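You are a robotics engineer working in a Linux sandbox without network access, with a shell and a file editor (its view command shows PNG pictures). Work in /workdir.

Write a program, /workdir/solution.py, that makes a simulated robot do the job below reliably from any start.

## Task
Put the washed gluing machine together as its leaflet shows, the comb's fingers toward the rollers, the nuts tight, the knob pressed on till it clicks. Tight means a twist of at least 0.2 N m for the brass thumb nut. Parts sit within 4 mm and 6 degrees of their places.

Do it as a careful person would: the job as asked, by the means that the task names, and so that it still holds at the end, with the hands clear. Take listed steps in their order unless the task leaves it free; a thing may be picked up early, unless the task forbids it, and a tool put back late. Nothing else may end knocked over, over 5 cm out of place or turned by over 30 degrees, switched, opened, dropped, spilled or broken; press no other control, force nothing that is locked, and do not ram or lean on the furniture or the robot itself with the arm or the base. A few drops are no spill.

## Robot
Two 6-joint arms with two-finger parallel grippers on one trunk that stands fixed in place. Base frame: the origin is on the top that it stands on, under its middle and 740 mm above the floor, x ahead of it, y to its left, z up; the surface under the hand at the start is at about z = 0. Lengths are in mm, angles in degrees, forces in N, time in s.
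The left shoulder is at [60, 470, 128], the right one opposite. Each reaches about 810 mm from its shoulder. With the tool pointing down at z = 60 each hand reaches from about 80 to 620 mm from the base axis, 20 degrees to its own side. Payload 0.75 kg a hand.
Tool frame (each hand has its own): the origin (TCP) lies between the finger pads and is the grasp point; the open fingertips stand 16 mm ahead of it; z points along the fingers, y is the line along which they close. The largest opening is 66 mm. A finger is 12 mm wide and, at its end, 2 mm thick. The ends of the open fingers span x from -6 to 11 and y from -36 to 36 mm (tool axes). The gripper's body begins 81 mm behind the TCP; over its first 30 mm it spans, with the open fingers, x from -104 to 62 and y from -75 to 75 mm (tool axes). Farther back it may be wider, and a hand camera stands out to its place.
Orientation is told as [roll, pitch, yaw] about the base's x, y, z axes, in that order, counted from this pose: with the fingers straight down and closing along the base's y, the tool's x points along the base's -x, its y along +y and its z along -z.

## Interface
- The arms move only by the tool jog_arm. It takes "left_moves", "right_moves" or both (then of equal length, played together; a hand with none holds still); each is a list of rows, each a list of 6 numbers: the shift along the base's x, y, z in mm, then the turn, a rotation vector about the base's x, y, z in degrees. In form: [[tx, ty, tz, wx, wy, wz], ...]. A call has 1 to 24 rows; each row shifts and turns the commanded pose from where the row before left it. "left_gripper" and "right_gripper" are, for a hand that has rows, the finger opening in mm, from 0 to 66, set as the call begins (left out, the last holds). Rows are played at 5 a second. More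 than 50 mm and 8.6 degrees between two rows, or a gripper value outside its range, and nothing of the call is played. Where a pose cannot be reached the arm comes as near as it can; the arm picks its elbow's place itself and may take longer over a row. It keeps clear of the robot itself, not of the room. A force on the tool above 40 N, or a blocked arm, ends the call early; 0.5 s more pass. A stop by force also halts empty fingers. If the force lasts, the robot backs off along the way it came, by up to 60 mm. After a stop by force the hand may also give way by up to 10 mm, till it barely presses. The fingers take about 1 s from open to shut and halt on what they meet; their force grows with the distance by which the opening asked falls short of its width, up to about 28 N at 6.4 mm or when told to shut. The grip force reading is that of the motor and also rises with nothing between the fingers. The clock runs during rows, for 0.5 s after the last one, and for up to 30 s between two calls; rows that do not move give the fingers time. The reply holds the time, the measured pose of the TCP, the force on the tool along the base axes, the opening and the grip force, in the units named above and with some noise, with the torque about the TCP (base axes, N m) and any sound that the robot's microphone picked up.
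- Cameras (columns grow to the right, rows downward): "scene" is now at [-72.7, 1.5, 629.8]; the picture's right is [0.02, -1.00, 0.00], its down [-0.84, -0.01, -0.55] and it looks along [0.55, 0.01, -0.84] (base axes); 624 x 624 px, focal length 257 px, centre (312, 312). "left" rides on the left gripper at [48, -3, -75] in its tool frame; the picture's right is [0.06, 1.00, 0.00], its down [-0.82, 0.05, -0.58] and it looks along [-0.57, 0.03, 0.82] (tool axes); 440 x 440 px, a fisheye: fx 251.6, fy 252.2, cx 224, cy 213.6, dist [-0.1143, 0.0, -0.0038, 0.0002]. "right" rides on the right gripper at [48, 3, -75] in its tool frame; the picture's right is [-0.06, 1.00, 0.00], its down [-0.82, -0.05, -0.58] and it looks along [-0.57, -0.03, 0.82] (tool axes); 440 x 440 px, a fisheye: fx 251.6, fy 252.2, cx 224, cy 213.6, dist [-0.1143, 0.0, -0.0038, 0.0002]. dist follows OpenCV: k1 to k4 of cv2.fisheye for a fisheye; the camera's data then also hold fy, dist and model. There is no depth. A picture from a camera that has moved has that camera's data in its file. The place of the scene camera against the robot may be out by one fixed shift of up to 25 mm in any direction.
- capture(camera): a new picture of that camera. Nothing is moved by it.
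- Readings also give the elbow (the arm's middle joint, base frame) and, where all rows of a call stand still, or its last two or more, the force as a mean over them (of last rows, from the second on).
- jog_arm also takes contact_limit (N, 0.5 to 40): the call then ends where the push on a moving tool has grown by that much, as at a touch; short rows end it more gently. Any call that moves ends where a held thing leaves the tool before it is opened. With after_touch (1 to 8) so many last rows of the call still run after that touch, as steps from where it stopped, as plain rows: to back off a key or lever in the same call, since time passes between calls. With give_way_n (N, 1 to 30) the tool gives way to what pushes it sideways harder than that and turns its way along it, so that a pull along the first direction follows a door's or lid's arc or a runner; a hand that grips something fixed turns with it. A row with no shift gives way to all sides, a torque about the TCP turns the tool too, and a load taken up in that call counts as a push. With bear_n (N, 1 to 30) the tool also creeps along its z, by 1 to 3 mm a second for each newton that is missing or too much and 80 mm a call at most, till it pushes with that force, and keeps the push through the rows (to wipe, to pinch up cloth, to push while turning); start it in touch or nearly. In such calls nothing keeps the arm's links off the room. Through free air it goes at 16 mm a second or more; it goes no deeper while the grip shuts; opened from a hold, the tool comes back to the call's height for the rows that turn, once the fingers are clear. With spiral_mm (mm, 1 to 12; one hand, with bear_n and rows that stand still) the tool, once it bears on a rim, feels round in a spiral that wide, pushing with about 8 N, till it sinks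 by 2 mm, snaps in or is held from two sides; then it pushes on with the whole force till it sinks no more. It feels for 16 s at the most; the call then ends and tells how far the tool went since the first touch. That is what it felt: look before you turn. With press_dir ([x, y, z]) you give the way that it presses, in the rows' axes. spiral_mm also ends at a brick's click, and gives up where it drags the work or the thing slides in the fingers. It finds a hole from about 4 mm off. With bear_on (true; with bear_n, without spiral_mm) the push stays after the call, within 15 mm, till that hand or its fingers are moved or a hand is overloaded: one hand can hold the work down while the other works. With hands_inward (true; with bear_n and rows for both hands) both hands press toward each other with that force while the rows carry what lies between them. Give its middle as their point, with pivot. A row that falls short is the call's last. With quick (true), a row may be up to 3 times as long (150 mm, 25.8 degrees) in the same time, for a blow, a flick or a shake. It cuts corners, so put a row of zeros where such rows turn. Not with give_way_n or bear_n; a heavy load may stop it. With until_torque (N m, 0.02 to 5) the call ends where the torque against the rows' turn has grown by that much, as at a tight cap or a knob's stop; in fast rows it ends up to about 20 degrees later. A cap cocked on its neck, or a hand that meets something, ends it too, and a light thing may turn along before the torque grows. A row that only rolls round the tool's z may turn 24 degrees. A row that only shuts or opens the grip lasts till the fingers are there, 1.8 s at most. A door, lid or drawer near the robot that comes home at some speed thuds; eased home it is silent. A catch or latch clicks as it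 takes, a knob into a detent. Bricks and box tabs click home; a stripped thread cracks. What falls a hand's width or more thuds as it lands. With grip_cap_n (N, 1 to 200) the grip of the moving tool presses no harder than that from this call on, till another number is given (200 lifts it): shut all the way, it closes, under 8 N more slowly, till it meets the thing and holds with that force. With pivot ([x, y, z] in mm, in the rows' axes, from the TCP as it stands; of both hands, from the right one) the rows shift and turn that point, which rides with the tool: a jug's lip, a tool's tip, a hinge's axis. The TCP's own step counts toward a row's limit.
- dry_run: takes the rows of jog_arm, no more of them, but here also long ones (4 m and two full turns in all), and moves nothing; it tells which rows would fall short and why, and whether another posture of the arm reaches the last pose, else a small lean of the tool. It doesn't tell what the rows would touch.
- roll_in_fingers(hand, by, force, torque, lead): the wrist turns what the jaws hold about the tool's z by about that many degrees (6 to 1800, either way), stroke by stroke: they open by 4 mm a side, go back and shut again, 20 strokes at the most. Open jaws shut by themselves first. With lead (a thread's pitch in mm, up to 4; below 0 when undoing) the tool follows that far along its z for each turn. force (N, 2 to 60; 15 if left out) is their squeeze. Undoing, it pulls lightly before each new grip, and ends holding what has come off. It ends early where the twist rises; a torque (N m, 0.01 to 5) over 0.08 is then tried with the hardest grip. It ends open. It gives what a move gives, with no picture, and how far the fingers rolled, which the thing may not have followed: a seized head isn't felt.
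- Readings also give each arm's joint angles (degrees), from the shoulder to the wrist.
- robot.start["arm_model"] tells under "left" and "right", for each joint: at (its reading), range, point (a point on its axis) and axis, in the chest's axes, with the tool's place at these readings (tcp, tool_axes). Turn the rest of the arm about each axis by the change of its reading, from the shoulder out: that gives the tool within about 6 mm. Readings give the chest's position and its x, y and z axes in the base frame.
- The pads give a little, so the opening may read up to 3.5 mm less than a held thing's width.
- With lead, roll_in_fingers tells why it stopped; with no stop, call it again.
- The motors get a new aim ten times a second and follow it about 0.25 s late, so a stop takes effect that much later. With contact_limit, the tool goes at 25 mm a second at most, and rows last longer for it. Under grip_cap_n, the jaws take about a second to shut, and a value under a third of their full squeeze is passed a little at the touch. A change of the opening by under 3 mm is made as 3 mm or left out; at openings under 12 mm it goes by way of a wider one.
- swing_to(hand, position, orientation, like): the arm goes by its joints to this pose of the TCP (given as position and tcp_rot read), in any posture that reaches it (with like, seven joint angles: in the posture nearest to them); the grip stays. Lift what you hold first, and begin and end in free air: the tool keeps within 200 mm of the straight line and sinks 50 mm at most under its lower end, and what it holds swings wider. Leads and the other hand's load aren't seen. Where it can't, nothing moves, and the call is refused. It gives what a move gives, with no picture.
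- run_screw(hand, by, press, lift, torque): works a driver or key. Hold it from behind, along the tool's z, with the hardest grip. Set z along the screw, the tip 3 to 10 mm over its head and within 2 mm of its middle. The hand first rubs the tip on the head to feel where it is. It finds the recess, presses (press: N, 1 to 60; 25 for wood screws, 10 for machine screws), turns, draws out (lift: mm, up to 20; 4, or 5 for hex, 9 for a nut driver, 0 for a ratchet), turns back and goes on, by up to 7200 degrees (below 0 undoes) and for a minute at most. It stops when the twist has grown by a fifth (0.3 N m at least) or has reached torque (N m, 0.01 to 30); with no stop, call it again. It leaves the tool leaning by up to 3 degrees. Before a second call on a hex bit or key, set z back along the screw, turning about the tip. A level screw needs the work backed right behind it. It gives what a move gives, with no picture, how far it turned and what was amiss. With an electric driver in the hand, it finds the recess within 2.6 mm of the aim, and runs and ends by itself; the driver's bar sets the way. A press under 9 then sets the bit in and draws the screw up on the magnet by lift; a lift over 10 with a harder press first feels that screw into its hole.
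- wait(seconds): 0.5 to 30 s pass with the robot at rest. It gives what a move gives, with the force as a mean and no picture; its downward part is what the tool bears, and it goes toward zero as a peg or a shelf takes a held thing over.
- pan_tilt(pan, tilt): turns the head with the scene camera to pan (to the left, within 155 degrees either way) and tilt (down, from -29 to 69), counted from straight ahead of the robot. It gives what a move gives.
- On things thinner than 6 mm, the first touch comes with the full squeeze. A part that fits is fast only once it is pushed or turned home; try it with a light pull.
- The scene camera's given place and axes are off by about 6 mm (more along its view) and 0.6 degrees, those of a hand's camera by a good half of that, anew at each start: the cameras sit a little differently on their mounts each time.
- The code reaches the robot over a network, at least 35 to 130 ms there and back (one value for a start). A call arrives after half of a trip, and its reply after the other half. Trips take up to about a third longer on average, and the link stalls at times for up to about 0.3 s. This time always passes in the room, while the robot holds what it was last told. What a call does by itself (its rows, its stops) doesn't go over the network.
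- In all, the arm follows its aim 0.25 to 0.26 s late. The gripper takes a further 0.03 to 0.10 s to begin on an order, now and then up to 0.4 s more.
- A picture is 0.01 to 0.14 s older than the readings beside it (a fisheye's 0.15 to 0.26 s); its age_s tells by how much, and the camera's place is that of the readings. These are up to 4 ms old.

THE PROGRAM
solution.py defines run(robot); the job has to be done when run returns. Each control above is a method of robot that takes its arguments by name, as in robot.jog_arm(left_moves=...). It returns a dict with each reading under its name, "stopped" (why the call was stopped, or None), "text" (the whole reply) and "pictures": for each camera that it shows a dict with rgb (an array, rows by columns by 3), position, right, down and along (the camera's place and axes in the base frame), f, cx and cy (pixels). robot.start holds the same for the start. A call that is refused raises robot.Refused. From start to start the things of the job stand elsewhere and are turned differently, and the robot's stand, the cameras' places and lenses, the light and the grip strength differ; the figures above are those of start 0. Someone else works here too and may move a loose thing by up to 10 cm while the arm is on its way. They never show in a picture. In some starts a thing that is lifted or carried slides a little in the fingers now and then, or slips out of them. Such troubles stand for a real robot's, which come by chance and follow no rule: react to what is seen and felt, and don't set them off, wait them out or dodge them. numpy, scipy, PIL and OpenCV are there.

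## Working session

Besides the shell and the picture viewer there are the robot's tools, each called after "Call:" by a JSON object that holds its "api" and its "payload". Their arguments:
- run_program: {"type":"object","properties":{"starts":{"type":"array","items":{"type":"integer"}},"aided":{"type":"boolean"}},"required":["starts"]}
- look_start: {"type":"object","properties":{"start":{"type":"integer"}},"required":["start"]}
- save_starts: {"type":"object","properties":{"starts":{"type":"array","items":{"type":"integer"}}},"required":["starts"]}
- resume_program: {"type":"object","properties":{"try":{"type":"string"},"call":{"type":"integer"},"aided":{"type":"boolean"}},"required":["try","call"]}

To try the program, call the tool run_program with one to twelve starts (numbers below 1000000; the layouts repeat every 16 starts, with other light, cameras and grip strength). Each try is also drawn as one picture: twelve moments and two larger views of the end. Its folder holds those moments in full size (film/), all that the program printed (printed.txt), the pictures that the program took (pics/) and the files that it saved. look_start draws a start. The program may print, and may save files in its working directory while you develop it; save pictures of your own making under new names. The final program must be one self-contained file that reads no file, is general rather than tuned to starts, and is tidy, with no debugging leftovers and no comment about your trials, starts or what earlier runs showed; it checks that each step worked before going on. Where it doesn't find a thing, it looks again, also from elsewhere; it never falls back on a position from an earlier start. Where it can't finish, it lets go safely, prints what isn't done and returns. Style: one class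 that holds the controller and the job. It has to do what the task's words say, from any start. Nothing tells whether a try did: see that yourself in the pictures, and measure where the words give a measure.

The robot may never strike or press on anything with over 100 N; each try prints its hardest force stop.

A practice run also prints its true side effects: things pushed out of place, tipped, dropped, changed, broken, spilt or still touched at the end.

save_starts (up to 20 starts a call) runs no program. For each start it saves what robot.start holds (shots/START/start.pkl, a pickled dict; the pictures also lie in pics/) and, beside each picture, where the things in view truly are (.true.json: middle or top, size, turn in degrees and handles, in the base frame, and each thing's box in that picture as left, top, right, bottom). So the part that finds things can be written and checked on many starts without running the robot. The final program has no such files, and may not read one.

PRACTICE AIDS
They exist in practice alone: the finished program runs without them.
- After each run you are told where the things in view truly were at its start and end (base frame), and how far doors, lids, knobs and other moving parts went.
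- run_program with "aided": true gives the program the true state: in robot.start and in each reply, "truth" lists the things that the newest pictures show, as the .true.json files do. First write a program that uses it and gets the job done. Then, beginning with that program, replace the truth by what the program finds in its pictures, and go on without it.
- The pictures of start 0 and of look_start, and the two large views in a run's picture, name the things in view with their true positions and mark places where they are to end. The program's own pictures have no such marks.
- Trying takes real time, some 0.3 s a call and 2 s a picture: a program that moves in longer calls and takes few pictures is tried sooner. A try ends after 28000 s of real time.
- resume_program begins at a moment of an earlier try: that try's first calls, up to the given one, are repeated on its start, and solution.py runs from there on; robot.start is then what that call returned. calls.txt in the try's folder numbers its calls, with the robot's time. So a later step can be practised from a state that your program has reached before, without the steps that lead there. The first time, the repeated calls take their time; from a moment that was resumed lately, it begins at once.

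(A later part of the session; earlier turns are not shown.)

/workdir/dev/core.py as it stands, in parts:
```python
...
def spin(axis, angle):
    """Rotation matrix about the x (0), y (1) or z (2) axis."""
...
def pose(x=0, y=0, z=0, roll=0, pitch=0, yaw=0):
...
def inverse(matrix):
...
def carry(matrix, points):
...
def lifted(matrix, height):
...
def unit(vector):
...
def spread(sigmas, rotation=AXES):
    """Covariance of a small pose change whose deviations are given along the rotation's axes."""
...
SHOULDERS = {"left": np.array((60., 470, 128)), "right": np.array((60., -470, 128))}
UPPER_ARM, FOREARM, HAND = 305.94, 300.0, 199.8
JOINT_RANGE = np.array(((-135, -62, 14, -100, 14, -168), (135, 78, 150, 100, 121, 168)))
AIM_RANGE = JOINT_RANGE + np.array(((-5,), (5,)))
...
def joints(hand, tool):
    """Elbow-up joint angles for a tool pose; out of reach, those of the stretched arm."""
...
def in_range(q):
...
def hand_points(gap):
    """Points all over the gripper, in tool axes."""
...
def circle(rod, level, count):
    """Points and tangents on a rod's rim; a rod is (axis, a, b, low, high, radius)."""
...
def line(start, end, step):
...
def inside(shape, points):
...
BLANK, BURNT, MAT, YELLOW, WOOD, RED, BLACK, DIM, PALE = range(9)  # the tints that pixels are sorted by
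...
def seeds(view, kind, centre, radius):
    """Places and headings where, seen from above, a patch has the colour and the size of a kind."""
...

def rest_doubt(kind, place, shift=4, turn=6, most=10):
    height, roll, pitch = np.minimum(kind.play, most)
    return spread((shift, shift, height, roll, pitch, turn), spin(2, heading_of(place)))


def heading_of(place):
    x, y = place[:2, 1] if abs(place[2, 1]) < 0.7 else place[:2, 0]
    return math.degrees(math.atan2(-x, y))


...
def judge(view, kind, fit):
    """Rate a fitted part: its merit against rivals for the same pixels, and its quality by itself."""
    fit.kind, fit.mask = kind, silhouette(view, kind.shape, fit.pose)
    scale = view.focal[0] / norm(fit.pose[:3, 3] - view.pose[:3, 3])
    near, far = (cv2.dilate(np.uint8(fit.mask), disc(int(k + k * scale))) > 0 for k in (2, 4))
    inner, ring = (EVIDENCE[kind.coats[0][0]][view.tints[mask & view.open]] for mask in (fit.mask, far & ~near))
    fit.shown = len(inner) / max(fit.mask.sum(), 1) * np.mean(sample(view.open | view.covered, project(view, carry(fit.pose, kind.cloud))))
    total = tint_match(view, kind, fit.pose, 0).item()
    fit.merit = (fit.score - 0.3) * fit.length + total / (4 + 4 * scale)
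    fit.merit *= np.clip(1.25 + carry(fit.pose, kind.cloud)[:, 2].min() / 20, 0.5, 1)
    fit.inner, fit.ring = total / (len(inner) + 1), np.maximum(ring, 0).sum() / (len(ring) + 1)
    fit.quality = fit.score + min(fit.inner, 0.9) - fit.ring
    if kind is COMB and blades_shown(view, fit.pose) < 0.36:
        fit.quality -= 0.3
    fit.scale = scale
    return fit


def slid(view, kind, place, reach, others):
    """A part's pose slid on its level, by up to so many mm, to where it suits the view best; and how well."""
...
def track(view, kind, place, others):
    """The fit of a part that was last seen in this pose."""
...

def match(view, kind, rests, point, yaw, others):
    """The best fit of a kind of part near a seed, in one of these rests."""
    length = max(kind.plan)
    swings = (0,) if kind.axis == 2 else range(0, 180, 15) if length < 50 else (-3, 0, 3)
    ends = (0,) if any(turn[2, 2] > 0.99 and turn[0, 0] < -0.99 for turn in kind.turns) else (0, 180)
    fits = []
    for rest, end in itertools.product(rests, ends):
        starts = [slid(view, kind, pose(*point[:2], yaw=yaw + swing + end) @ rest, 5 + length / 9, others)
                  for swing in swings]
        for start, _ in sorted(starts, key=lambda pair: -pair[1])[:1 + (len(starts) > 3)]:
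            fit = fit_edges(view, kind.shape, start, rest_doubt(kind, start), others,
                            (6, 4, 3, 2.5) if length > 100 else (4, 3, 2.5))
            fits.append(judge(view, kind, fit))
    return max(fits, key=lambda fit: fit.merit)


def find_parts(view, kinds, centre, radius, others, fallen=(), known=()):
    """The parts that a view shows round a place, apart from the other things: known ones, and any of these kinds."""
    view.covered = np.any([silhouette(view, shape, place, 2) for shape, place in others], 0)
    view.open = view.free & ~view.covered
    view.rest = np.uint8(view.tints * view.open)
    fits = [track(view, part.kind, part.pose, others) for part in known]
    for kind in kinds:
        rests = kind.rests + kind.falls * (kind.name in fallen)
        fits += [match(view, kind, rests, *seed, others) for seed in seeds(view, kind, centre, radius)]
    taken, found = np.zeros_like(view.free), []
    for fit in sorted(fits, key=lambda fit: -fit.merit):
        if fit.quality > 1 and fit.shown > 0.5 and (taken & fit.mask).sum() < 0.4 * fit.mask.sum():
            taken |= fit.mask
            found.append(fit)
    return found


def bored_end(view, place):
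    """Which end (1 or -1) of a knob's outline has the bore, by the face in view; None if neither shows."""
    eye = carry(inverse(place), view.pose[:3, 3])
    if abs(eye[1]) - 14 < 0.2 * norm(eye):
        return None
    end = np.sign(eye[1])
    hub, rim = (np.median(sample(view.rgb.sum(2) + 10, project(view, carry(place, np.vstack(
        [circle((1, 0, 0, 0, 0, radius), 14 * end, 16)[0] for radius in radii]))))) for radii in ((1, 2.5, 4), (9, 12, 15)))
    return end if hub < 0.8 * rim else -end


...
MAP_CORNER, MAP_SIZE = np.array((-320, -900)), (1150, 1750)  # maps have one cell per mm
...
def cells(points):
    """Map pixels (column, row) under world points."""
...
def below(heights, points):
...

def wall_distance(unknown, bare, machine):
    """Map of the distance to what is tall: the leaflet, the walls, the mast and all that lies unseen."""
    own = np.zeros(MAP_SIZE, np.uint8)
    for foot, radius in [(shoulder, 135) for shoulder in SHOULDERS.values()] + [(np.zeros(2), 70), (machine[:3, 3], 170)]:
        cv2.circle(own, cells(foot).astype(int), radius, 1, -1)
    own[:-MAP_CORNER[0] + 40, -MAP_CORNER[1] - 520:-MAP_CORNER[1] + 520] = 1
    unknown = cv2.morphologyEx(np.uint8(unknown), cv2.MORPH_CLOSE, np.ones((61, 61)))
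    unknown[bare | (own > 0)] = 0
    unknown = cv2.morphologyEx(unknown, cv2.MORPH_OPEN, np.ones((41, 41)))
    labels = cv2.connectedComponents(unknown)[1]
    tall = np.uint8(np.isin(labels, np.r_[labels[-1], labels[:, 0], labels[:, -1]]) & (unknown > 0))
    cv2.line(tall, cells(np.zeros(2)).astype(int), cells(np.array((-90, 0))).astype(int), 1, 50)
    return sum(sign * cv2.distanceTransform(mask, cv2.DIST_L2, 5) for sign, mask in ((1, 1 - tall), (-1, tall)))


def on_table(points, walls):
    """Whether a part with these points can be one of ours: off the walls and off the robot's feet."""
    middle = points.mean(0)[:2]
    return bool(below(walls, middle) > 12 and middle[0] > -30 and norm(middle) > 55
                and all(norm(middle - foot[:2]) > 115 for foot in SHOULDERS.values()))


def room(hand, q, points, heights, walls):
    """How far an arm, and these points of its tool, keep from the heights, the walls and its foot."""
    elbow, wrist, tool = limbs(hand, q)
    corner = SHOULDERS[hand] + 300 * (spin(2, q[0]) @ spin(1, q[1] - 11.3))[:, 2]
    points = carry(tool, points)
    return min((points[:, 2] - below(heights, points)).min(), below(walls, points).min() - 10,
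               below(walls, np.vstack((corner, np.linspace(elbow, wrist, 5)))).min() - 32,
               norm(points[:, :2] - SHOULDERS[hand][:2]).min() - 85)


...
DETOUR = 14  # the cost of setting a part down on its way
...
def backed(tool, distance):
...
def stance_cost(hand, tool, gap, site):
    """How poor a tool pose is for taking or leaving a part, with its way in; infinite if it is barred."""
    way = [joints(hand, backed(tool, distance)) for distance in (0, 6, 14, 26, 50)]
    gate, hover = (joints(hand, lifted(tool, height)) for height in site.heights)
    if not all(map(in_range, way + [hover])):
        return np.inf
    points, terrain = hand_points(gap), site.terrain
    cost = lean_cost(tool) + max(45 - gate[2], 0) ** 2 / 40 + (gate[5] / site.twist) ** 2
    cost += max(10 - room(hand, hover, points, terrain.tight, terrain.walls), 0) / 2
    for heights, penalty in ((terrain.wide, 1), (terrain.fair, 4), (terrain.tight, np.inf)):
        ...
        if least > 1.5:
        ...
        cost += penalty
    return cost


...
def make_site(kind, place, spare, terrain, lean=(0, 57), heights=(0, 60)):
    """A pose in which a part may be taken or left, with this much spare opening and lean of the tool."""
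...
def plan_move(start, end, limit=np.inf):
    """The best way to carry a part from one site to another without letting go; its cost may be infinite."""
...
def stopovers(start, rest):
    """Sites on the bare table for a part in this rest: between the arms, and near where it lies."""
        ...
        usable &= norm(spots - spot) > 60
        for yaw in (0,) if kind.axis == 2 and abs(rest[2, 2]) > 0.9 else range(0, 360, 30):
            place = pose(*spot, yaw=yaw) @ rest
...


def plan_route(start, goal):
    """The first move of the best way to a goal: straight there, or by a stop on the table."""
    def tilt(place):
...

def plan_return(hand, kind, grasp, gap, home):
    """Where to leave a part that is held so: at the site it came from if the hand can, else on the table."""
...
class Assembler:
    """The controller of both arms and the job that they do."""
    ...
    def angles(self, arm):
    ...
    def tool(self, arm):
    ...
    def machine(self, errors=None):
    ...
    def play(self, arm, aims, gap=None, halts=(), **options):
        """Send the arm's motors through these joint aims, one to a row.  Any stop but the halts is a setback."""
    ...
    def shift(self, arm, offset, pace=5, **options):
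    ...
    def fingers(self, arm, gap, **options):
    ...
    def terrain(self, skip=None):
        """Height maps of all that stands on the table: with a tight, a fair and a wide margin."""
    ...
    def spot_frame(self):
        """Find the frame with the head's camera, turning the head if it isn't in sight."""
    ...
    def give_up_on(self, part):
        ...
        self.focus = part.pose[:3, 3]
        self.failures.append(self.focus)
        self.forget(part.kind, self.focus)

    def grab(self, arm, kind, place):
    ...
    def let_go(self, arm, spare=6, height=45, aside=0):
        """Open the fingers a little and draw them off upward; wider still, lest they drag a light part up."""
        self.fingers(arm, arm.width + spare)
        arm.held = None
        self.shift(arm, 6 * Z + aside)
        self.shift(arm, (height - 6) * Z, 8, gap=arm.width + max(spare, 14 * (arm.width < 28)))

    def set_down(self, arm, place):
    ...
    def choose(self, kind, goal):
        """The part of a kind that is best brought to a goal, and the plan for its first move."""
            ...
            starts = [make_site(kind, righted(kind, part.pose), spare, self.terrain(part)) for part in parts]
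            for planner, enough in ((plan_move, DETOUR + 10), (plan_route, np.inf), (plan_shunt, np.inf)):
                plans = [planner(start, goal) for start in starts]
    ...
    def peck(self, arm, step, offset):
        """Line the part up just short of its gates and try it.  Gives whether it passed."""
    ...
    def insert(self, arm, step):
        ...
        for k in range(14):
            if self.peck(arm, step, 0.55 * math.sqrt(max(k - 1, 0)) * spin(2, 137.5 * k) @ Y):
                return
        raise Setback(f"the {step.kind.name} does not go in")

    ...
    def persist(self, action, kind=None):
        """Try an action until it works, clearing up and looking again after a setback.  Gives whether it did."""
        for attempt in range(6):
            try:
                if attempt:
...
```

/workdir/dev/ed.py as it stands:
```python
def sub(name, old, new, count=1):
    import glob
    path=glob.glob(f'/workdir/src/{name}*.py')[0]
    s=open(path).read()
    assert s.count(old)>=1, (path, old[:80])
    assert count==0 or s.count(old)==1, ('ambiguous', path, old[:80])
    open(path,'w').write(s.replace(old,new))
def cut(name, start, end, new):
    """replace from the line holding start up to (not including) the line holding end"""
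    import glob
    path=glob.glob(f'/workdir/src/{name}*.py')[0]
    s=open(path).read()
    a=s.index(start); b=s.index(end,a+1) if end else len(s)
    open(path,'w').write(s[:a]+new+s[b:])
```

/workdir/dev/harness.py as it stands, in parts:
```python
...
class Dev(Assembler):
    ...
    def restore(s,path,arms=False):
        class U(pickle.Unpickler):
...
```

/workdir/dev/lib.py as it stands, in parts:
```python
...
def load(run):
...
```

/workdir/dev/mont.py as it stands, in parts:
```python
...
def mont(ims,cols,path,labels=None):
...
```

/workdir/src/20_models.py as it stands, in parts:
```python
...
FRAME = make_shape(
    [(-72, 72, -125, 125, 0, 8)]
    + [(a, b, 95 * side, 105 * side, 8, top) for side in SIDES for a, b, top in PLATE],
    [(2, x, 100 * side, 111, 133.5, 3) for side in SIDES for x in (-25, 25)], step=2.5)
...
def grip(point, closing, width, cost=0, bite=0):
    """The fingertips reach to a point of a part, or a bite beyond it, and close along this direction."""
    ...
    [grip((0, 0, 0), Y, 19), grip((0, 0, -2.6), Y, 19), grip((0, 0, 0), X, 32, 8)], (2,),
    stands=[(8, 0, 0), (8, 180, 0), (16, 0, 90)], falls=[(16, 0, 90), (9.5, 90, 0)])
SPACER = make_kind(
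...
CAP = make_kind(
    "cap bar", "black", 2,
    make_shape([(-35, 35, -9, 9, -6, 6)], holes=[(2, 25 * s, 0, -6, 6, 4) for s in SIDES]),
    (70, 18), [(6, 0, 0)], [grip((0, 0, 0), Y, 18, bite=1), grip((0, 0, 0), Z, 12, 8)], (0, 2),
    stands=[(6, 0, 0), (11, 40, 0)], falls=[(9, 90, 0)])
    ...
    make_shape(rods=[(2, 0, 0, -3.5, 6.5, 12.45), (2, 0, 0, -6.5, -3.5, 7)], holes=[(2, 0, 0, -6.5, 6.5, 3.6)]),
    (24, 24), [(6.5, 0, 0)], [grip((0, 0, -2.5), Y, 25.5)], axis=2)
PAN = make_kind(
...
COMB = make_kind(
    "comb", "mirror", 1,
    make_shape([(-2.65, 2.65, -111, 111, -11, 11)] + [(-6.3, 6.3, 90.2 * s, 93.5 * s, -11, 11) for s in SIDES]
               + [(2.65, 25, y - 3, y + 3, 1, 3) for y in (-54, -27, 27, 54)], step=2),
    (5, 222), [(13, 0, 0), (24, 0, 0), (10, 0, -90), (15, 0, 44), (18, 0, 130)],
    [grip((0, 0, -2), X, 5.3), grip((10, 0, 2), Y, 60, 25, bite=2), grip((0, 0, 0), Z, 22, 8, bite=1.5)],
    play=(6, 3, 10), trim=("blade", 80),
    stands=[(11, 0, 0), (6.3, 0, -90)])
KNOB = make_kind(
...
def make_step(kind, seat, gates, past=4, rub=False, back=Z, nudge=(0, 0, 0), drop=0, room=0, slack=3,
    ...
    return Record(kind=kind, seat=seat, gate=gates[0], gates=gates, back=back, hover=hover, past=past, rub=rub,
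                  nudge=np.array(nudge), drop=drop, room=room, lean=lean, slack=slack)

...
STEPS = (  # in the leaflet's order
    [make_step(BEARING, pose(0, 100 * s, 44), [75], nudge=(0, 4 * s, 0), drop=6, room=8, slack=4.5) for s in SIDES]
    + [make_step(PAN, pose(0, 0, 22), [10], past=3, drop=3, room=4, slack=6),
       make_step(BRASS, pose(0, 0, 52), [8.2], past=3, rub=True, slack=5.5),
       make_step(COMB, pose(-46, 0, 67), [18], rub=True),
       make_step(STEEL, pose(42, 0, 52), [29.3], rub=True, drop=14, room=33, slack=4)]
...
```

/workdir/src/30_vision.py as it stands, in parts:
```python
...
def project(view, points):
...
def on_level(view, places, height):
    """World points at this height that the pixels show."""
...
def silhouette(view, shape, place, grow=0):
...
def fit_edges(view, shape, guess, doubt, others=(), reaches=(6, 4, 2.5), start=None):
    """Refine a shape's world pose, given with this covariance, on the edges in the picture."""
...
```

```bash
cd /workdir && ls runs/040_start72 && sed -n 1,3p runs/040_start72/calls.txt | cut -c1-250; ls shots/0/pics; python - <<'EOF'
import json,glob
for f in sorted(glob.glob('/workdir/shots/0/pics/*scene*.true.json')):
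    d=json.load(open(f))
    for t in (d if isinstance(d,list) else d.get('things',d))[:18]: print(str(t)[:260])
EOF
```

```text
calls.txt
ck1.pkl
ck10.pkl
ck11.pkl
ck12.pkl
ck13.pkl
ck2.pkl
ck3.pkl
ck4.pkl
ck5.pkl
ck6.pkl
ck7.pkl
ck8.pkl
ck9.pkl
film
film.png
log.pkl
notes.txt
pics
pics.pkl
printed.txt
solution.py
1 6.4 s jog_arm
2 10.4 s jog_arm
3 10.5 s capture
000_left.json
000_left.png
000_left.true.json
000_right.json
000_right.png
000_right.true.json
000_scene.json
000_scene.png
000_scene.true.json
{'name': 'glue pan', 'centre': [482.0, -75.0, 14.0], 'size': [160.0, 68.0, 28.0], 'yaw': 92.0, 'tilt': 0, 'foot_top_z': [0.0, 28.0], 'box': [312, 259, 365, 282]}
{'name': 'bronze half bearing', 'centre': [157.0, 75.0, 8.0], 'size': [19.0, 32.0, 16.0], 'yaw': 44.0, 'tilt': 0, 'foot_top_z': [0.0, 16.0], 'box': [275, 360, 291, 376]}
{'name': 'white spacer block', 'centre': [400.0, -383.0, 21.0], 'size': [19.0, 32.0, 42.0], 'yaw': -49.0, 'tilt': 0, 'foot_top_z': [0.0, 42.0], 'box': [434, 281, 453, 299]}
{'name': 'bronze half bearing', 'centre': [230.0, -333.0, 8.0], 'size': [19.0, 32.0, 16.0], 'yaw': -56.0, 'tilt': 180, 'foot_top_z': [0.0, 16.0], 'box': [431, 337, 448, 351]}
{'name': 'black cap bar', 'centre': [218.0, -255.0, 6.0], 'size': [18.0, 70.0, 12.0], 'yaw': -24.0, 'tilt': 0, 'foot_top_z': [0.0, 12.0], 'box': [396, 340, 425, 357]}
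{'name': 'bronze half bearing', 'centre': [410.0, -177.0, 8.0], 'size': [19.0, 32.0, 16.0], 'yaw': -88.0, 'tilt': 0, 'foot_top_z': [0.0, 16.0], 'box': [368, 284, 377, 296]}
{'name': 'white spacer block', 'centre': [217.0, -165.0, 21.0], 'size': [19.0, 32.0, 42.0], 'yaw': 94.0, 'tilt': 0, 'foot_top_z': [0.0, 42.0], 'box': [371, 336, 384, 355]}
{'name': 'bronze half bearing', 'centre': [305.0, -315.0, 8.0], 'size': [19.0, 32.0, 16.0], 'yaw': -69.0, 'tilt': 180, 'foot_top_z': [0.0, 16.0], 'box': [419, 313, 433, 327]}
{'name': 'black cap bar', 'centre': [406.0, -481.0, 6.0], 'size': [18.0, 70.0, 12.0], 'yaw': 100.0, 'tilt': 0, 'foot_top_z': [0.0, 12.0], 'box': [464, 282, 482, 303]}
{'name': 'brass glue roller', 'centre': [231.0, 277.0, 38.0], 'size': [52.0, 52.0, 240.0], 'yaw': -177.0, 'tilt': 90, 'foot_top_z': [11.0, 65.0], 'box': [157, 324, 253, 347]}
{'name': 'rubber feed roller', 'centre': [300.0, 289.0, 28.0], 'size': [32.0, 32.0, 224.0], 'yaw': -177.0, 'tilt': 90, 'foot_top_z': [11.0, 45.0], 'box': [166, 308, 250, 322]}
{'name': 'steel metering roller', 'centre': [360.0, 293.0, 27.0], 'size': [30.0, 30.0, 224.0], 'yaw': -177.0, 'tilt': 90, 'foot_top_z': [11.0, 43.0], 'box': [172, 291, 252, 304]}
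{'name': 'pick-off comb', 'centre': [468.0, 248.0, 22.0], 'size': [222.0, 31.0, 22.0], 'yaw': 113.0, 'tilt': 90, 'foot_top_z': [-1.0, 44.0], 'box': [198, 262, 270, 284]}
{'name': 'brass thumb nut', 'centre': [271.0, -396.0, 7.0], 'size': [26.0, 26.0, 13.0], 'yaw': 132.0, 'tilt': 0, 'foot_top_z': [0.0, 13.0], 'box': [453, 326, 464, 336]}
{'name': 'brass thumb nut', 'centre': [392.0, 48.0, 7.0], 'size': [26.0, 26.0, 13.0], 'yaw': 55.0, 'tilt': 0, 'foot_top_z': [0.0, 13.0], 'box': [294, 289, 302, 298]}
{'name': 'brass thumb nut', 'centre': [155.0, -25.0, 7.0], 'size': [26.0, 26.0, 13.0], 'yaw': -167.0, 'tilt': 0, 'foot_top_z': [0.0, 13.0], 'box': [318, 364, 329, 375]}
```

```bash
cd /workdir/dev && cat > t_wall2.py <<'EOF'
from lib import *
import os
for d in sorted(glob.glob('/workdir/runs/037*')+glob.glob('/workdir/runs/040*')):
    D=pickle.load(open(d+'/log.pkl','rb')); U=lambda k:np.unpackbits(D[k])[:MAP_SIZE[0]*MAP_SIZE[1]].reshape(MAP_SIZE)>0
    W=wall_distance(U('pale')&~U('bare')|~U('seen'),U('bare'),D['log'][-1]['machine'])
    rows=[]
    for i,l in enumerate(D['log']):
        q=joints(l['hand'],l['tool']); c=SHOULDERS[l['hand']]+300*(spin(2,q[0])@spin(1,q[1]-11.3))[:,2]
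        rows.append((float(below(W,c)),i,l['hand'][0],c.round(),q[:3].round()))
    rows.sort(key=lambda r:r[0])
    ys=[(x,next(y for y in range(-480,-900,-1) if below(W,np.array((x,y,0.)))<=0)) for x in (-150,-100,-40,50,200)]
    print(os.path.basename(d),ys); 
    for r in rows[:1]: print('     %.0f'%r[0],*r[1:])
EOF
python t_wall2.py; grep -h -A1 "upper arm" ../runs/0[2-4]*/notes.txt | grep STOP | cut -c1-100
```

```text
037_start48 [(-150, -521), (-100, -543), (-40, -581), (50, -605), (200, -597)]
     45 158 r [ -18.00 -532.00  411.00] [ 38.00  -8.00 130.00]
037_start49 [(-150, -521), (-100, -543), (-40, -599), (50, -605), (200, -595)]
     33 60 l [-56.00 489.00 404.00] [ -9.00 -12.00 127.00]
037_start50 [(-150, -541), (-100, -563), (-40, -643), (50, -643), (200, -647)]
     66 49 l [ -1.00 572.00 404.00] [-59.00 -12.00 127.00]
037_start51 [(-150, -521), (-100, -545), (-40, -641), (50, -639), (200, -643)]
     32 119 r [ -33.00 -523.00  408.00] [ 30.00 -10.00 130.00]
037_start52 [(-150, -521), (-100, -551), (-40, -641), (50, -635), (200, -645)]
     39 51 l [-11.00 589.00 394.00] [-59.00 -16.00 131.00]
037_start56 [(-150, -593), (-100, -593), (-40, -593), (50, -605), (200, -595)]
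     27 125 r [  35.00 -575.00  408.00] [ 77.00 -10.00 114.00]
037_start58 [(-150, -521), (-100, -561), (-40, -749), (50, -745), (200, -747)]
     50 99 l [ 15.00 542.00 416.00] [-58.00  -5.00 108.00]
037_start61 [(-150, -521), (-100, -559), (-40, -593), (50, -605), (200, -597)]
     62 24 r [  49.00 -543.00  419.00] [82.00 -3.00 95.00]
040_start69 [(-150, -521), (-100, -549), (-40, -643), (50, -631), (200, -647)]
     47 51 l [-20.00 626.00 371.00] [-63.00 -25.00 135.00]
040_start70 [(-150, -521), (-100, -553), (-40, -587), (50, -605), (200, -591)]
     57 34 r [ -24.00 -522.00  411.00] [ 32.00  -8.00 130.00]
040_start71 [(-150, -521), (-100, -553), (-40, -645), (50, -645), (200, -647)]
     45 61 l [-18.00 558.00 404.00] [-48.00 -12.00 129.00]
040_start72 [(-150, -591), (-100, -591), (-40, -591), (50, -605), (200, -595)]
     42 68 r [ -35.00 -549.00  401.00] [ 40.00 -13.00 136.00]
040_start73 [(-150, -521), (-100, -563), (-40, -649), (50, -647), (200, -649)]
     55 111 r [ -14.00 -529.00  413.00] [ 39.00  -7.00 127.00]
040_start75 [(-150, -521), (-100, -571), (-40, -653), (50, -653), (200, -653)]
     46 107 r [ -32.00 -538.00  405.00] [ 37.00 -11.00 132.00]
040_start76 [(-150, -641), (-100, -643), (-40, -643), (50, -705), (200, -645)]
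     49 7 l [ 60.00 556.00 415.00] [-90.00  -5.00 107.00]
040_start77 [(-150, -521), (-100, -521), (-40, -561), (50, -605), (200, -599)]
     42 100 r [ -35.00 -491.00  412.00] [ 12.00  -8.00 128.00]
[391 803s L118] STOP stopped in row 5 (right hand): the arm was blocked (upper arm on something outs
[392 805s L118] STOP stopped in row 7 (right hand): the arm was blocked (upper arm on something outs
[413 858s L124] STOP stopped in row 7 (right hand): the arm was blocked (upper arm on something outs
[414 860s L124] STOP stopped in row 6 (right hand): the arm was blocked (upper arm on something outs
[213 633s L67] STOP stopped in row 21 (right hand): the arm was blocked (upper arm on something outs
```

```bash
cd /workdir/dev && cat > t_wall3.py <<'EOF'
from lib import *
import os
ims=[];lab=[]
for d in sorted(glob.glob('/workdir/runs/037*')+glob.glob('/workdir/runs/040*')+glob.glob('/workdir/runs/036*')):
    S=int(d.split('start')[1])%16
    if str(S) in lab or not os.path.exists(d+'/log.pkl'): continue
    D=pickle.load(open(d+'/log.pkl','rb')); U=lambda k:np.unpackbits(D[k])[:MAP_SIZE[0]*MAP_SIZE[1]].reshape(MAP_SIZE)>0
    W=wall_distance(U('pale')&~U('bare')|~U('seen'),U('bare'),D['log'][-1]['machine'])
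    im=np.zeros((*MAP_SIZE,3),np.uint8)+60; im[U('seen')]=(120,90,60); im[U('pale')]=(200,200,200); im[U('bare')]=(0,140,0); im[W<=0]=im[W<=0]//2+np.array((110,0,0),np.uint8)
    for s in SHOULDERS.values(): cv2.circle(im,cells(s).astype(int),12,(0,255,255),-1)
    ims.append(cv2.resize(im[::-1,::-1],None,fx=.2,fy=.2,interpolation=cv2.INTER_AREA)); lab.append(str(S))
mont(ims,4,'/tmp/a.png',lab)
EOF
python t_wall3.py
```

```text
(no output)
```

View /tmp/a.png

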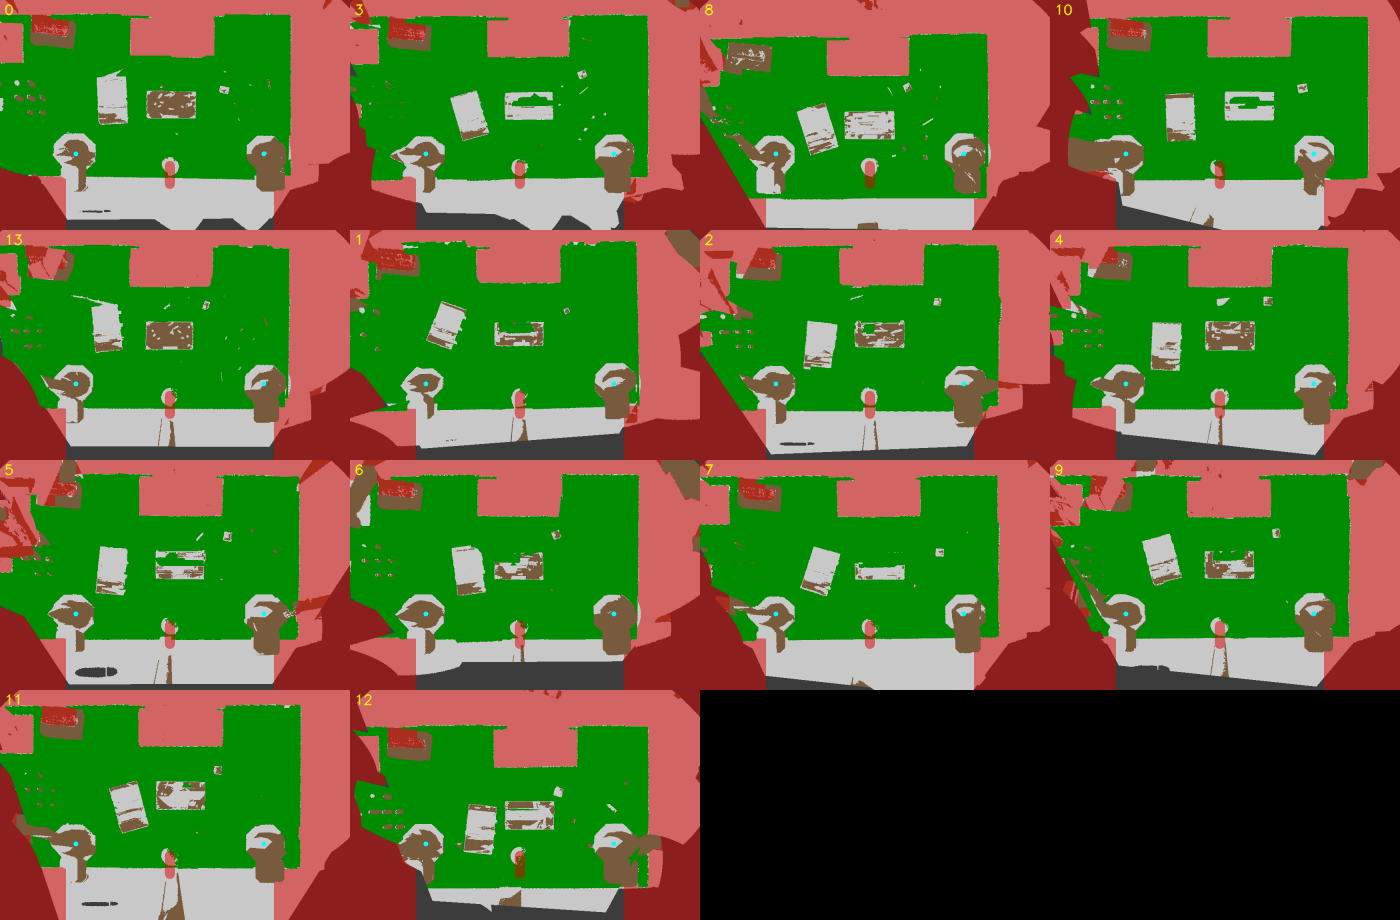

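```bash
cd /workdir/dev && python - <<'EOF'
from ed import *
# walls
cut('40','def wall_distance','def on_table','''def wall_distance(unknown, bare, machine):
    """Map of the distance to what is tall: the leaflet, the walls, the mast and all that lies unseen.

    Beside the robot's own body, where the cameras see little, the walls are taken to run straight on.
    """
    own = np.zeros(MAP_SIZE, np.uint8)
    cv2.circle(own, cells(machine[:3, 3]).astype(int), 170, 1, -1)
    unknown = cv2.morphologyEx(np.uint8(unknown), cv2.MORPH_CLOSE, np.ones((61, 61)))
    unknown[bare | (own > 0)] = 0
    unknown[:210 - MAP_CORNER[0]] = unknown[210 - MAP_CORNER[0]]
    unknown = cv2.morphologyEx(unknown, cv2.MORPH_OPEN, np.ones((41, 41)))
    labels = cv2.connectedComponents(unknown)[1]
    tall = np.uint8(np.isin(labels, np.r_[labels[-1], labels[:, 0], labels[:, -1]]) & (unknown > 0))
    cv2.line(tall, cells(np.zeros(2)).astype(int), cells(np.array((-90, 0))).astype(int), 1, 50)
    return sum(sign * cv2.distanceTransform(mask, cv2.DIST_L2, 5) for sign, mask in ((1, 1 - tall), (-1, tall)))


''')
sub('40','''    corner = SHOULDERS[hand] + 300 * (spin(2, q[0]) @ spin(1, q[1] - 11.3))[:, 2]
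''','''    corners = carry(pose(*SHOULDERS[hand], yaw=q[0]), 300 * spin(1, q[1] - 11.3)[:, 2] + UPPER_CORNERS)
''')
sub('40','''    return min((points[:, 2] - below(heights, points)).min(), below(walls, points).min() - 10,
               below(walls, np.vstack((corner, np.linspace(elbow, wrist, 5)))).min() - 32,
''','''    return min((points[:, 2] - below(heights, points)).min(),
               below(walls, np.vstack((points, corners))).min() - 10,
               below(walls, np.linspace(elbow, wrist, 5)).min() - 32,
''')
sub('10','''JOINT_RANGE = np''','''UPPER_CORNERS = np.array(((-22, 40, 0), (-22, -40, 0)))  # of the housing at the upper arm's bend
JOINT_RANGE = np''')
# models
sub('20','''    (24, 24), [(6.5, 0, 0)], [grip((0, 0, -2.5), Y, 25.5)], axis=2)''',
'''    (24, 24), [(6.5, 0, 0)], [grip((0, 0, -2.5), Y, 25.5), grip((0, 0, 1.5), Y, 25.5, 6)], axis=2,
    stands=[(6.5, 0, 0), (12.5, 90, 0)], falls=[(6.5, 180, 0), (12.5, 90, 0)])''')
sub('20','''    stands=[(11, 0, 0), (6.3, 0, -90)])''','''    stands=[(11, 0, 0), (6.3, 0, -90)], falls=[(11, 180, 0)])''')
sub('20','''    stands=[(8, 0, 0), (8, 180, 0), (16, 0, 90)], falls''','''    stands=[(8, 0, 0), (8, 180, 0), (16, 0, 90)], falls''')
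sub('20','''drop=drop, room=room, lean=lean, slack=slack)''','''drop=drop, room=room, lean=lean, slack=slack, misses=0)''')
# detect
cut('35','def rest_doubt','def heading_of','''def tilt(kind, place, other):
    """By what angle a part stands differently in two poses, whatever its heading."""
    ups = np.array([place[2, :3] @ turn[:3, :3] for turn in kind.turns])
    if kind.axis is None:
        return math.degrees(math.acos(np.clip((ups @ other[2, :3]).max(), -1, 1)))
    slopes = np.arccos(np.clip(np.r_[other[2, kind.axis], ups[:, kind.axis]], -1, 1))
    return math.degrees(np.abs(slopes[1:] - slopes[0]).min())


def at_rest(kind, place):
    """Whether a part lies as it was laid out, or flat on the table, and not on some other thing."""
    return any(abs(place[2, 3] - rest[2, 3]) < kind.play[0] + 2 and tilt(kind, place, rest) < 3 + 2 * max(kind.play[1:])
               for rest in kind.rests + kind.falls)


def rest_doubt(kind, place, shift=4, turn=6, most=10):
    height, roll, pitch = np.minimum(kind.play if at_rest(kind, place) else (6, 10, 10), most)
    return spread((shift, shift, height, roll, pitch, turn), spin(2, heading_of(place)))


''')
sub('35','''    fit.scale = scale
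''','''    if not at_rest(kind, fit.pose):
        fit.merit, fit.quality = 0.85 * fit.merit, fit.quality - 0.1
    fit.scale = scale
''')
cut('35','def match','def bored_end','''def match(view, kind, rests, point, yaw, others):
    """The best fit of a kind of part near a seed, in one of these rests."""
    length, fits = max(kind.plan), []
    for rest in rests:
        spot = on_level(view, project(view, point), rest[2, 3]) if length < 100 else point
        swings = range(0, 180, 15) if length < 50 else (-3, 0, 3)
        if kind.axis is not None and abs(rest[2, kind.axis]) > 0.9:
            swings = (0,)
        alike = any(np.allclose(rest @ turn, pose(yaw=180) @ rest) for turn in kind.turns)
        for end in (0,) if alike else (0, 180):
            starts = [slid(view, kind, pose(*spot[:2], yaw=yaw + swing + end) @ rest, 5 + length / 9, others)
                      for swing in swings]
            for start, _ in sorted(starts, key=lambda pair: -pair[1])[:1 + (len(starts) > 3)]:
                fit = fit_edges(view, kind.shape, start, rest_doubt(kind, start), others,
                                (6, 4, 3, 2.5) if length > 100 else (4, 3, 2.5))
                fits.append(judge(view, kind, fit))
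    return max(fits, key=lambda fit: fit.merit)


def find_parts(view, kinds, centre, radius, others, fallen=(), known=()):
    """The parts that a view shows round a place: known ones, and any of these kinds.

    The other things are the frame and what is fitted to it.  Parts of the kinds that have fallen may
    lie in any way, also on the frame's foot or on another part.
    """
    frame, *fitted = (silhouette(view, shape, place, 2) for shape, place in others)
    view.covered = np.any([frame & ((view.tints == RED) | (not fallen))] + fitted, 0)
    view.open = view.free & ~view.covered
    view.rest = np.uint8(view.tints * view.open)
    fits = [track(view, part.kind, part.pose, others) for part in known]
    for kind in kinds:
        rests = kind.rests
        if kind.name in fallen:
            rests = [lifted(rest, height) for rest in rests + kind.falls for height in (0, 9)]
        fits += [match(view, kind, rests, *seed, others) for seed in seeds(view, kind, centre, radius)]
    taken, found = np.zeros_like(view.free), []
    for fit in sorted(fits, key=lambda fit: -fit.merit):
        sunk = inside(FRAME, carry(inverse(others[0][1]) @ lifted(fit.pose, 3), fit.kind.cloud)).mean()
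        if fit.quality > 1 and fit.shown > 0.5 and sunk < 0.1 and (taken & fit.mask).sum() < 0.4 * fit.mask.sum():
            taken |= fit.mask
            found.append(fit)
    return found


''')
# plan
cut('45','def plan_route','def plan_return','''def plan_direct(start, goal):
    """The move straight to a seat.  Only the comb shows which way round it is while it lies on its side."""
    upright = start.kind is COMB or tilt(start.kind, start.place, goal.place) < 60
    return plan_move(start, goal) if upright else Record(cost=np.inf)


def plan_route(start, goal):
    """The first move of the best way to a goal: straight there, or by a stop on the table."""
    def off(place):
        return tilt(start.kind, place, goal.place)

    best = plan_direct(start, goal)
    for rest in sorted(start.kind.stands, key=off):
        if best.cost <= DETOUR + 10 or off(rest) > max(off(start.place) - 20, 6):
            break
        for site in stopovers(start, rest):
            onward = plan_move(site, goal, best.cost - DETOUR).cost if off(rest) < 6 else 1.6 * off(rest)
            first = plan_move(start, site, best.cost - DETOUR - onward) if onward < best.cost else best
            if first.cost + DETOUR + onward < best.cost:
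                best, best.cost = first, first.cost + DETOUR + onward
    return best


def plan_shunt(start, goal):
    """The move of a part that lies hemmed in to a place from which there is a way to its goal."""
    rest = min(start.kind.stands + start.kind.falls, key=lambda rest: tilt(start.kind, start.place, rest))
    for site in sorted(stopovers(start, rest), key=lambda site: -below(start.terrain.walls, site.place[:3, 3]) // 60):
        first = plan_move(start, site)
        if first.cost < np.inf and plan_route(site, goal).cost < np.inf:
            return first
    return Record(cost=np.inf)


''')
sub('45','''        for yaw in (0,) if kind.axis == 2 and abs(rest[2, 2]) > 0.9 else range(0, 360, 30):''','''        for yaw in (0,) if kind.axis and abs(rest[2, kind.axis]) > 0.9 else range(0, 360, 30):''')
sub('60','((plan_move, DETOUR + 10),','((plan_direct, DETOUR + 10),')
sub('60','''        self.failures.append(self.focus)
''','''        self.failures.append(self.focus)
        self.fallen.add(part.kind.name)
''')
sub('60','''        self.fingers(arm, arm.width + spare)
        arm.held = None
        self.shift(arm, 6 * Z + aside)
        self.shift(arm, (height - 6) * Z, 8, gap''','''        self.fingers(arm, arm.width + spare)
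        arm.held, closing = None, self.tool(arm)[:3, 1]
        up = unit(Z - closing[2] * closing) if abs(closing[2]) > 0.3 else Z
        self.shift(arm, 6 * up + aside)
        self.shift(arm, (height - 6) * up, 8, gap''')
sub('60','''            if self.peck(arm, step, 0.55 * math.sqrt(max(k - 1, 0)) * spin(2, 137.5 * k) @ Y):
                return
''','''            turn = step.misses % 22 * (k > 0)
            if self.peck(arm, step, 0.55 * math.sqrt(max(turn - 1, 0)) * spin(2, 137.5 * turn) @ Y):
                return
            step.misses += 1
''')
sub('60','''        for attempt in range(6):
            try:''','''        for attempt in range(10):
            try:''')
EOF
cat t_plan5.py | head -40; python t_wall3.py
```

```text
from lib import *
exec(open('/workdir/dev/harness.py').read())
for ck in sys.argv[1:]:
    a=Dev.__new__(Dev); a.arms=[Record(),Record()]; a.restore(ck); a.note=lambda *x:None
    step=STEPS[len(a.fitted)]; kind=step.kind
    for rep in range(4):
        t0=time.time()
        heights = (np.array((step.gate + 10, step.hover)) - step.room) * step.back[2]
        goal = make_site(kind, lifted(a.machine() @ step.seat, step.room), 5, a.terrain(), step.lean, heights)
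        p,pl=a.choose(kind,goal)
        print(ck[-20:],kind.name,p.pose[:3,3].round(),p.pose[2,:3].round(2),'%.1f'%pl.cost,pl.hand,pl.hold.width,'direct' if pl.end is goal else pl.place[:3,3].round(),pl.pick[:3,2].round(1),(pl.place@inverse(pl.hold.grasp))[:3,2].round(1),'%.1fs'%(time.time()-t0))
        if pl.end is goal: break
        p.pose=pl.place
```

View /tmp/a.png

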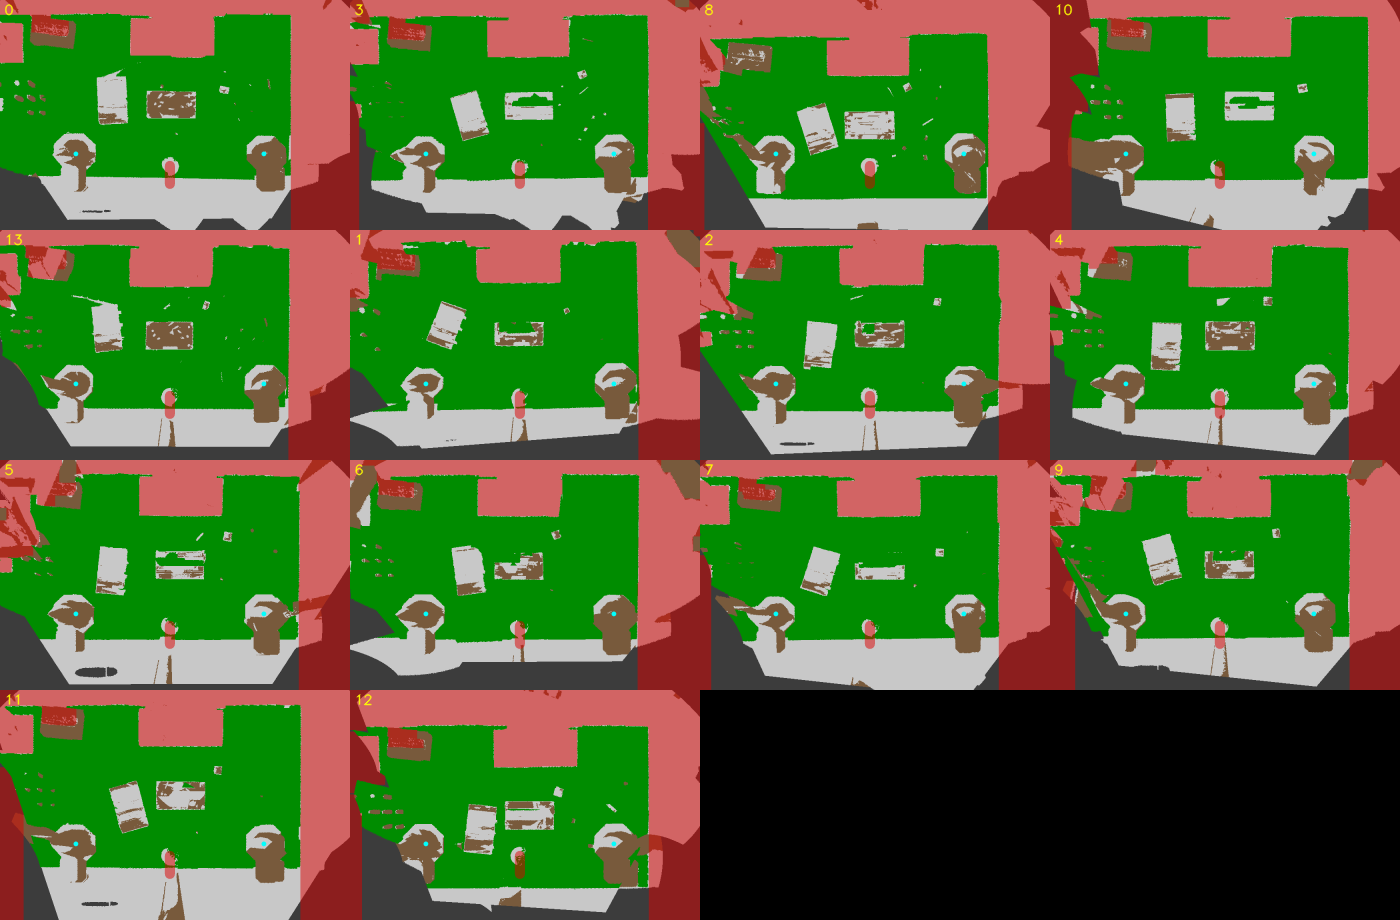

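```bash
cd /workdir/dev && cat > t_wall4.py <<'EOF'
from lib import *
ims=[];lab=[]
for S in range(16):
    St=pickle.load(open(f'/workdir/shots/{S}/start.pkl','rb'))
    a=Assembler(Record(start=St)); a.note=lambda *x:None; a.spot_frame(); W=a.walls
    im=np.zeros((*MAP_SIZE,3),np.uint8)+60; im[a.seen]=(120,90,60); im[a.pale]=(200,200,200); im[a.bare]=(0,140,0); im[W<=0]=im[W<=0]//2+np.array((110,0,0),np.uint8)
    for s in SHOULDERS.values(): cv2.circle(im,cells(s).astype(int),12,(0,255,255),-1)
    t=a.terrain()
    ims.append(cv2.resize(im[::-1,::-1],None,fx=.16,fy=.16,interpolation=cv2.INTER_AREA)); lab.append(str(S)+' %.0f %.0f'%tuple(room(m.hand,a.angles(m),hand_points(66),t.wide,W) for m in a.arms))
mont(ims,4,'/tmp/a.png',lab)
EOF
python t_wall4.py
```

```text
(no output)
```

View /tmp/a.png

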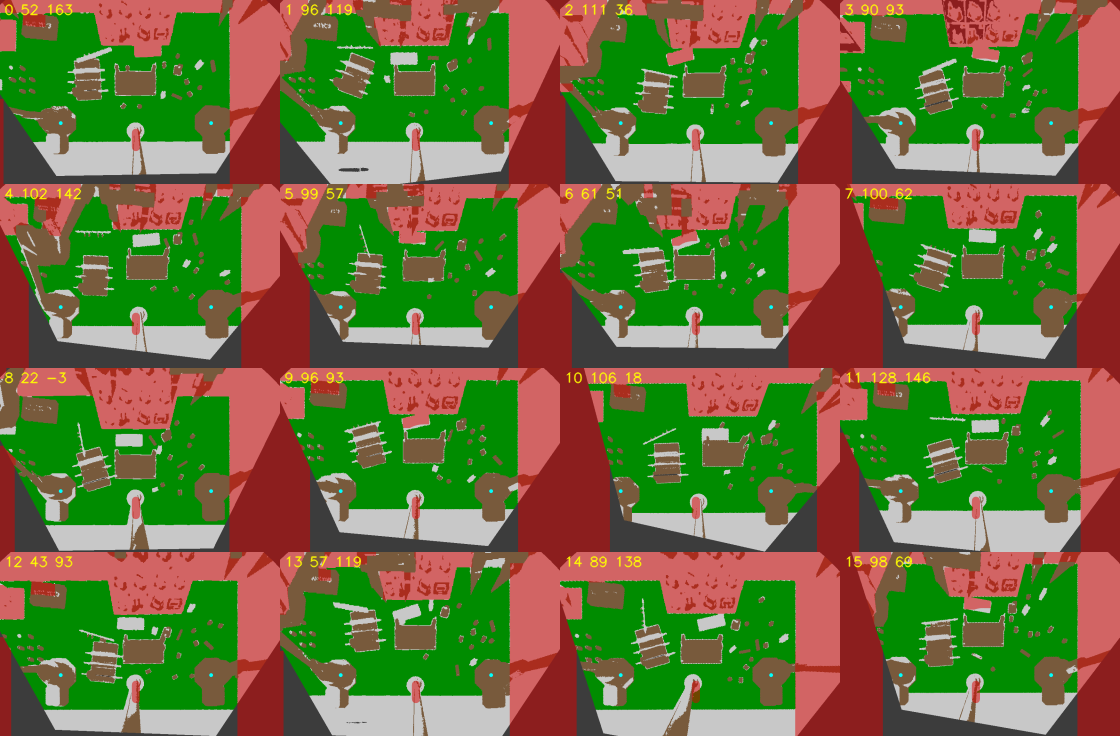

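```bash
cd /workdir/dev && cat > t_plan6.py <<'EOF'
from lib import *
exec(open('/workdir/dev/harness.py').read())
rng=np.random.default_rng(int(sys.argv[1]))
for run,ck in (('040_start70',0),('040_start72',6),('040_start71',9),('040_start77',11),('040_start73',13),('040_start76',17),('040_start75',4),('040_start75',3)):
    a=Dev.__new__(Dev); a.arms=[Record(),Record()]; a.restore(f'/workdir/runs/{run}/ck{max(ck,1)}.pkl'); a.note=lambda *x:None
    step=STEPS[len(a.fitted)]; kind=step.kind
    a.loose=[p for p in a.loose if p.kind is not kind]; T=a.terrain(); base=list(a.loose)
    for rest in kind.falls:
      res=[]
      for trial in range(5):
        while True:
            P=pose(rng.uniform(100,500),rng.uniform(-450,100) if max(kind.plan)<100 else rng.uniform(0,400),yaw=rng.uniform(0,360))@rest
            if below(T.space,carry(P,kind.cloud)).min()>3 and on_table(carry(P,kind.cloud),a.walls): break
        p=Record(kind=kind,pose=P,quality=1.5,shown=1,scale=1); a.loose=base+[p]; t0=time.time(); out=[]
        for rep in range(5):
            heights = (np.array((step.gate + 10, step.hover)) - step.room) * step.back[2]
            goal = make_site(kind, lifted(a.machine() @ step.seat, step.room), 5, a.terrain(), step.lean, heights)
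            try: p,pl=a.choose(kind,goal)
            except Setback: out.append('NONE'); break
            if pl.end is goal: out.append('seat'); break
            out.append('%s%.0f'%(pl.hand[0],tilt(kind,pl.place,goal.place)))
            p.pose=pl.place
            if kind is CAP and 20<tilt(kind,pl.place,goal.place)<60: p.pose=pose(*pl.place[:2,3],6,yaw=math.degrees(math.atan2(pl.place[1,0],pl.place[0,0])))
        res.append('(%.0f,%.0f) %s %.0fs'%(*P[:2,3],'>'.join(out),time.time()-t0))
      print(kind.name,rest[2].round(),' | '.join(res),flush=True)
EOF
timeout 570 python t_plan6.py 1
```

```text
bearing [-1.00  0.00  0.00 16.00] (479,-278) r90>r0>seat 52s | (431,-225) r0>seat 10s | (111,-36) r90>l0>seat 40s | (281,-376) r90>r0>seat 34s | (181,-306) r90>r0>seat 33s
bearing [ 0.00  1.00  0.00 10.00] (211,-362) r90>r0>seat 25s | (306,-386) r90>r0>seat 23s | (411,-113) r90>r0>seat 66s | (116,-159) l0>seat 9s | (125,-97) r0>seat 9s
spacer [-1.00  0.00  0.00 16.00] (304,-169) r0>seat 22s | (177,-405) NONE 54s | (210,-446) r0>seat 19s | (485,-367) r0>seat 19s | (433,-416) r0>seat 17s
```

```bash
cd /workdir/dev && cat > t_prof.py <<'EOF'
from lib import *
exec(open('/workdir/dev/harness.py').read())
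import cProfile,pstats
a=Dev.__new__(Dev); a.arms=[Record(),Record()]; a.restore(f'/workdir/runs/040_start70/ck1.pkl'); a.note=lambda *x:None
step=STEPS[len(a.fitted)]; kind=step.kind
a.loose=[p for p in a.loose if p.kind is not kind]
a.loose.append(Record(kind=kind,pose=pose(281,-376,yaw=40)@kind.falls[0],quality=1.5,shown=1,scale=1))
heights = (np.array((step.gate + 10, step.hover)) - step.room) * step.back[2]
goal = make_site(kind, lifted(a.machine() @ step.seat, step.room), 5, a.terrain(), step.lean, heights)
cProfile.run('p,pl=a.choose(kind,goal)','/tmp/prof'); print(pl.cost,pl.place[:3,3],pl.place[2,:3])
pstats.Stats('/tmp/prof').sort_stats('cumtime').print_stats(16)
print(len(hand_points(30)))
EOF
python t_prof.py | cut -c1-150 | grep -v '^$'
```

```text
34.57586357475981 [160.00 -60.00   8.00] [0.00 0.00 1.00]
Sun Jan  3 11:39:28 2027    /tmp/prof
         7481211 function calls (7455413 primitive calls) in 11.394 seconds
   Ordered by: cumulative time
   List reduced from 159 to 16 due to restriction <16>
   ncalls  tottime  percall  cumtime  percall filename:lineno(function)
        1    0.000    0.000   11.394   11.394 {built-in method builtins.exec}
        1    0.000    0.000   11.394   11.394 <string>:1(<module>)
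        1    0.000    0.000   11.394   11.394 /workdir/dev/core.py:1628(choose)
        1    0.006    0.006   11.303   11.303 /workdir/dev/core.py:1088(plan_route)
      168    0.035    0.000   11.075    0.066 /workdir/dev/core.py:1048(plan_move)
     7594    0.035    0.000   11.032    0.001 /workdir/dev/core.py:1037(best_stance)
     5240    0.072    0.000   10.978    0.002 /workdir/dev/core.py:1004(stance_cost)
    29432    0.995    0.000    9.001    0.000 /workdir/dev/core.py:958(room)
115915/90125    0.046    0.000    7.867    0.000 {built-in method builtins.min}
    30948    0.022    0.000    7.832    0.000 /workdir/dev/core.py:1014(<genexpr>)
    88382    2.434    0.000    3.714    0.000 /workdir/dev/core.py:917(below)
    29442    0.029    0.000    1.238    0.000 /workdir/dev/core.py:67(norm)
   201043    1.216    0.000    1.216    0.000 {method 'reduce' of 'numpy.ufunc' objects}
   446538    0.512    0.000    1.205    0.000 /workdir/dev/core.py:28(spin)
    36680    0.464    0.000    1.170    0.000 /workdir/dev/core.py:108(joints)
2244
```

```bash
cd /workdir/dev && python - <<'EOF'
from ed import *
sub('45','''    way = [joints(hand, backed(tool, distance)) for distance in (0, 6, 14, 26, 50)]
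    gate, hover = (joints(hand, lifted(tool, height)) for height in site.heights)
    if not all(map(in_range, way + [hover])):
        return np.inf
    points, terrain = hand_points(gap), site.terrain
''','''    points, terrain, way = hand_points(gap), site.terrain, [joints(hand, tool)]
    if not in_range(way[0]) or room(hand, way[0], points, terrain.tight, terrain.walls) < 1.5:
        return np.inf
    way += [joints(hand, backed(tool, distance)) for distance in (6, 14, 26, 50)]
    gate, hover = (joints(hand, lifted(tool, height)) for height in site.heights)
    if not all(map(in_range, way + [hover])):
        return np.inf
''')
EOF
python t_prof.py | head -4; sed -i 's/range(5):\n        while/range(3):/; s/for trial in range(5)/for trial in range(4)/; s/in ((.040_start70.,0),(.040_start72.,6),(.040_start71.,9),/in (/' t_plan6.py; timeout 560 python t_plan6.py 1
```

```text
34.57586357475981 [160.00 -60.00   8.00] [0.00 0.00 1.00]
Sun Jan  3 11:39:45 2027    /tmp/prof

         5618147 function calls (5601049 primitive calls) in 7.651 seconds
```

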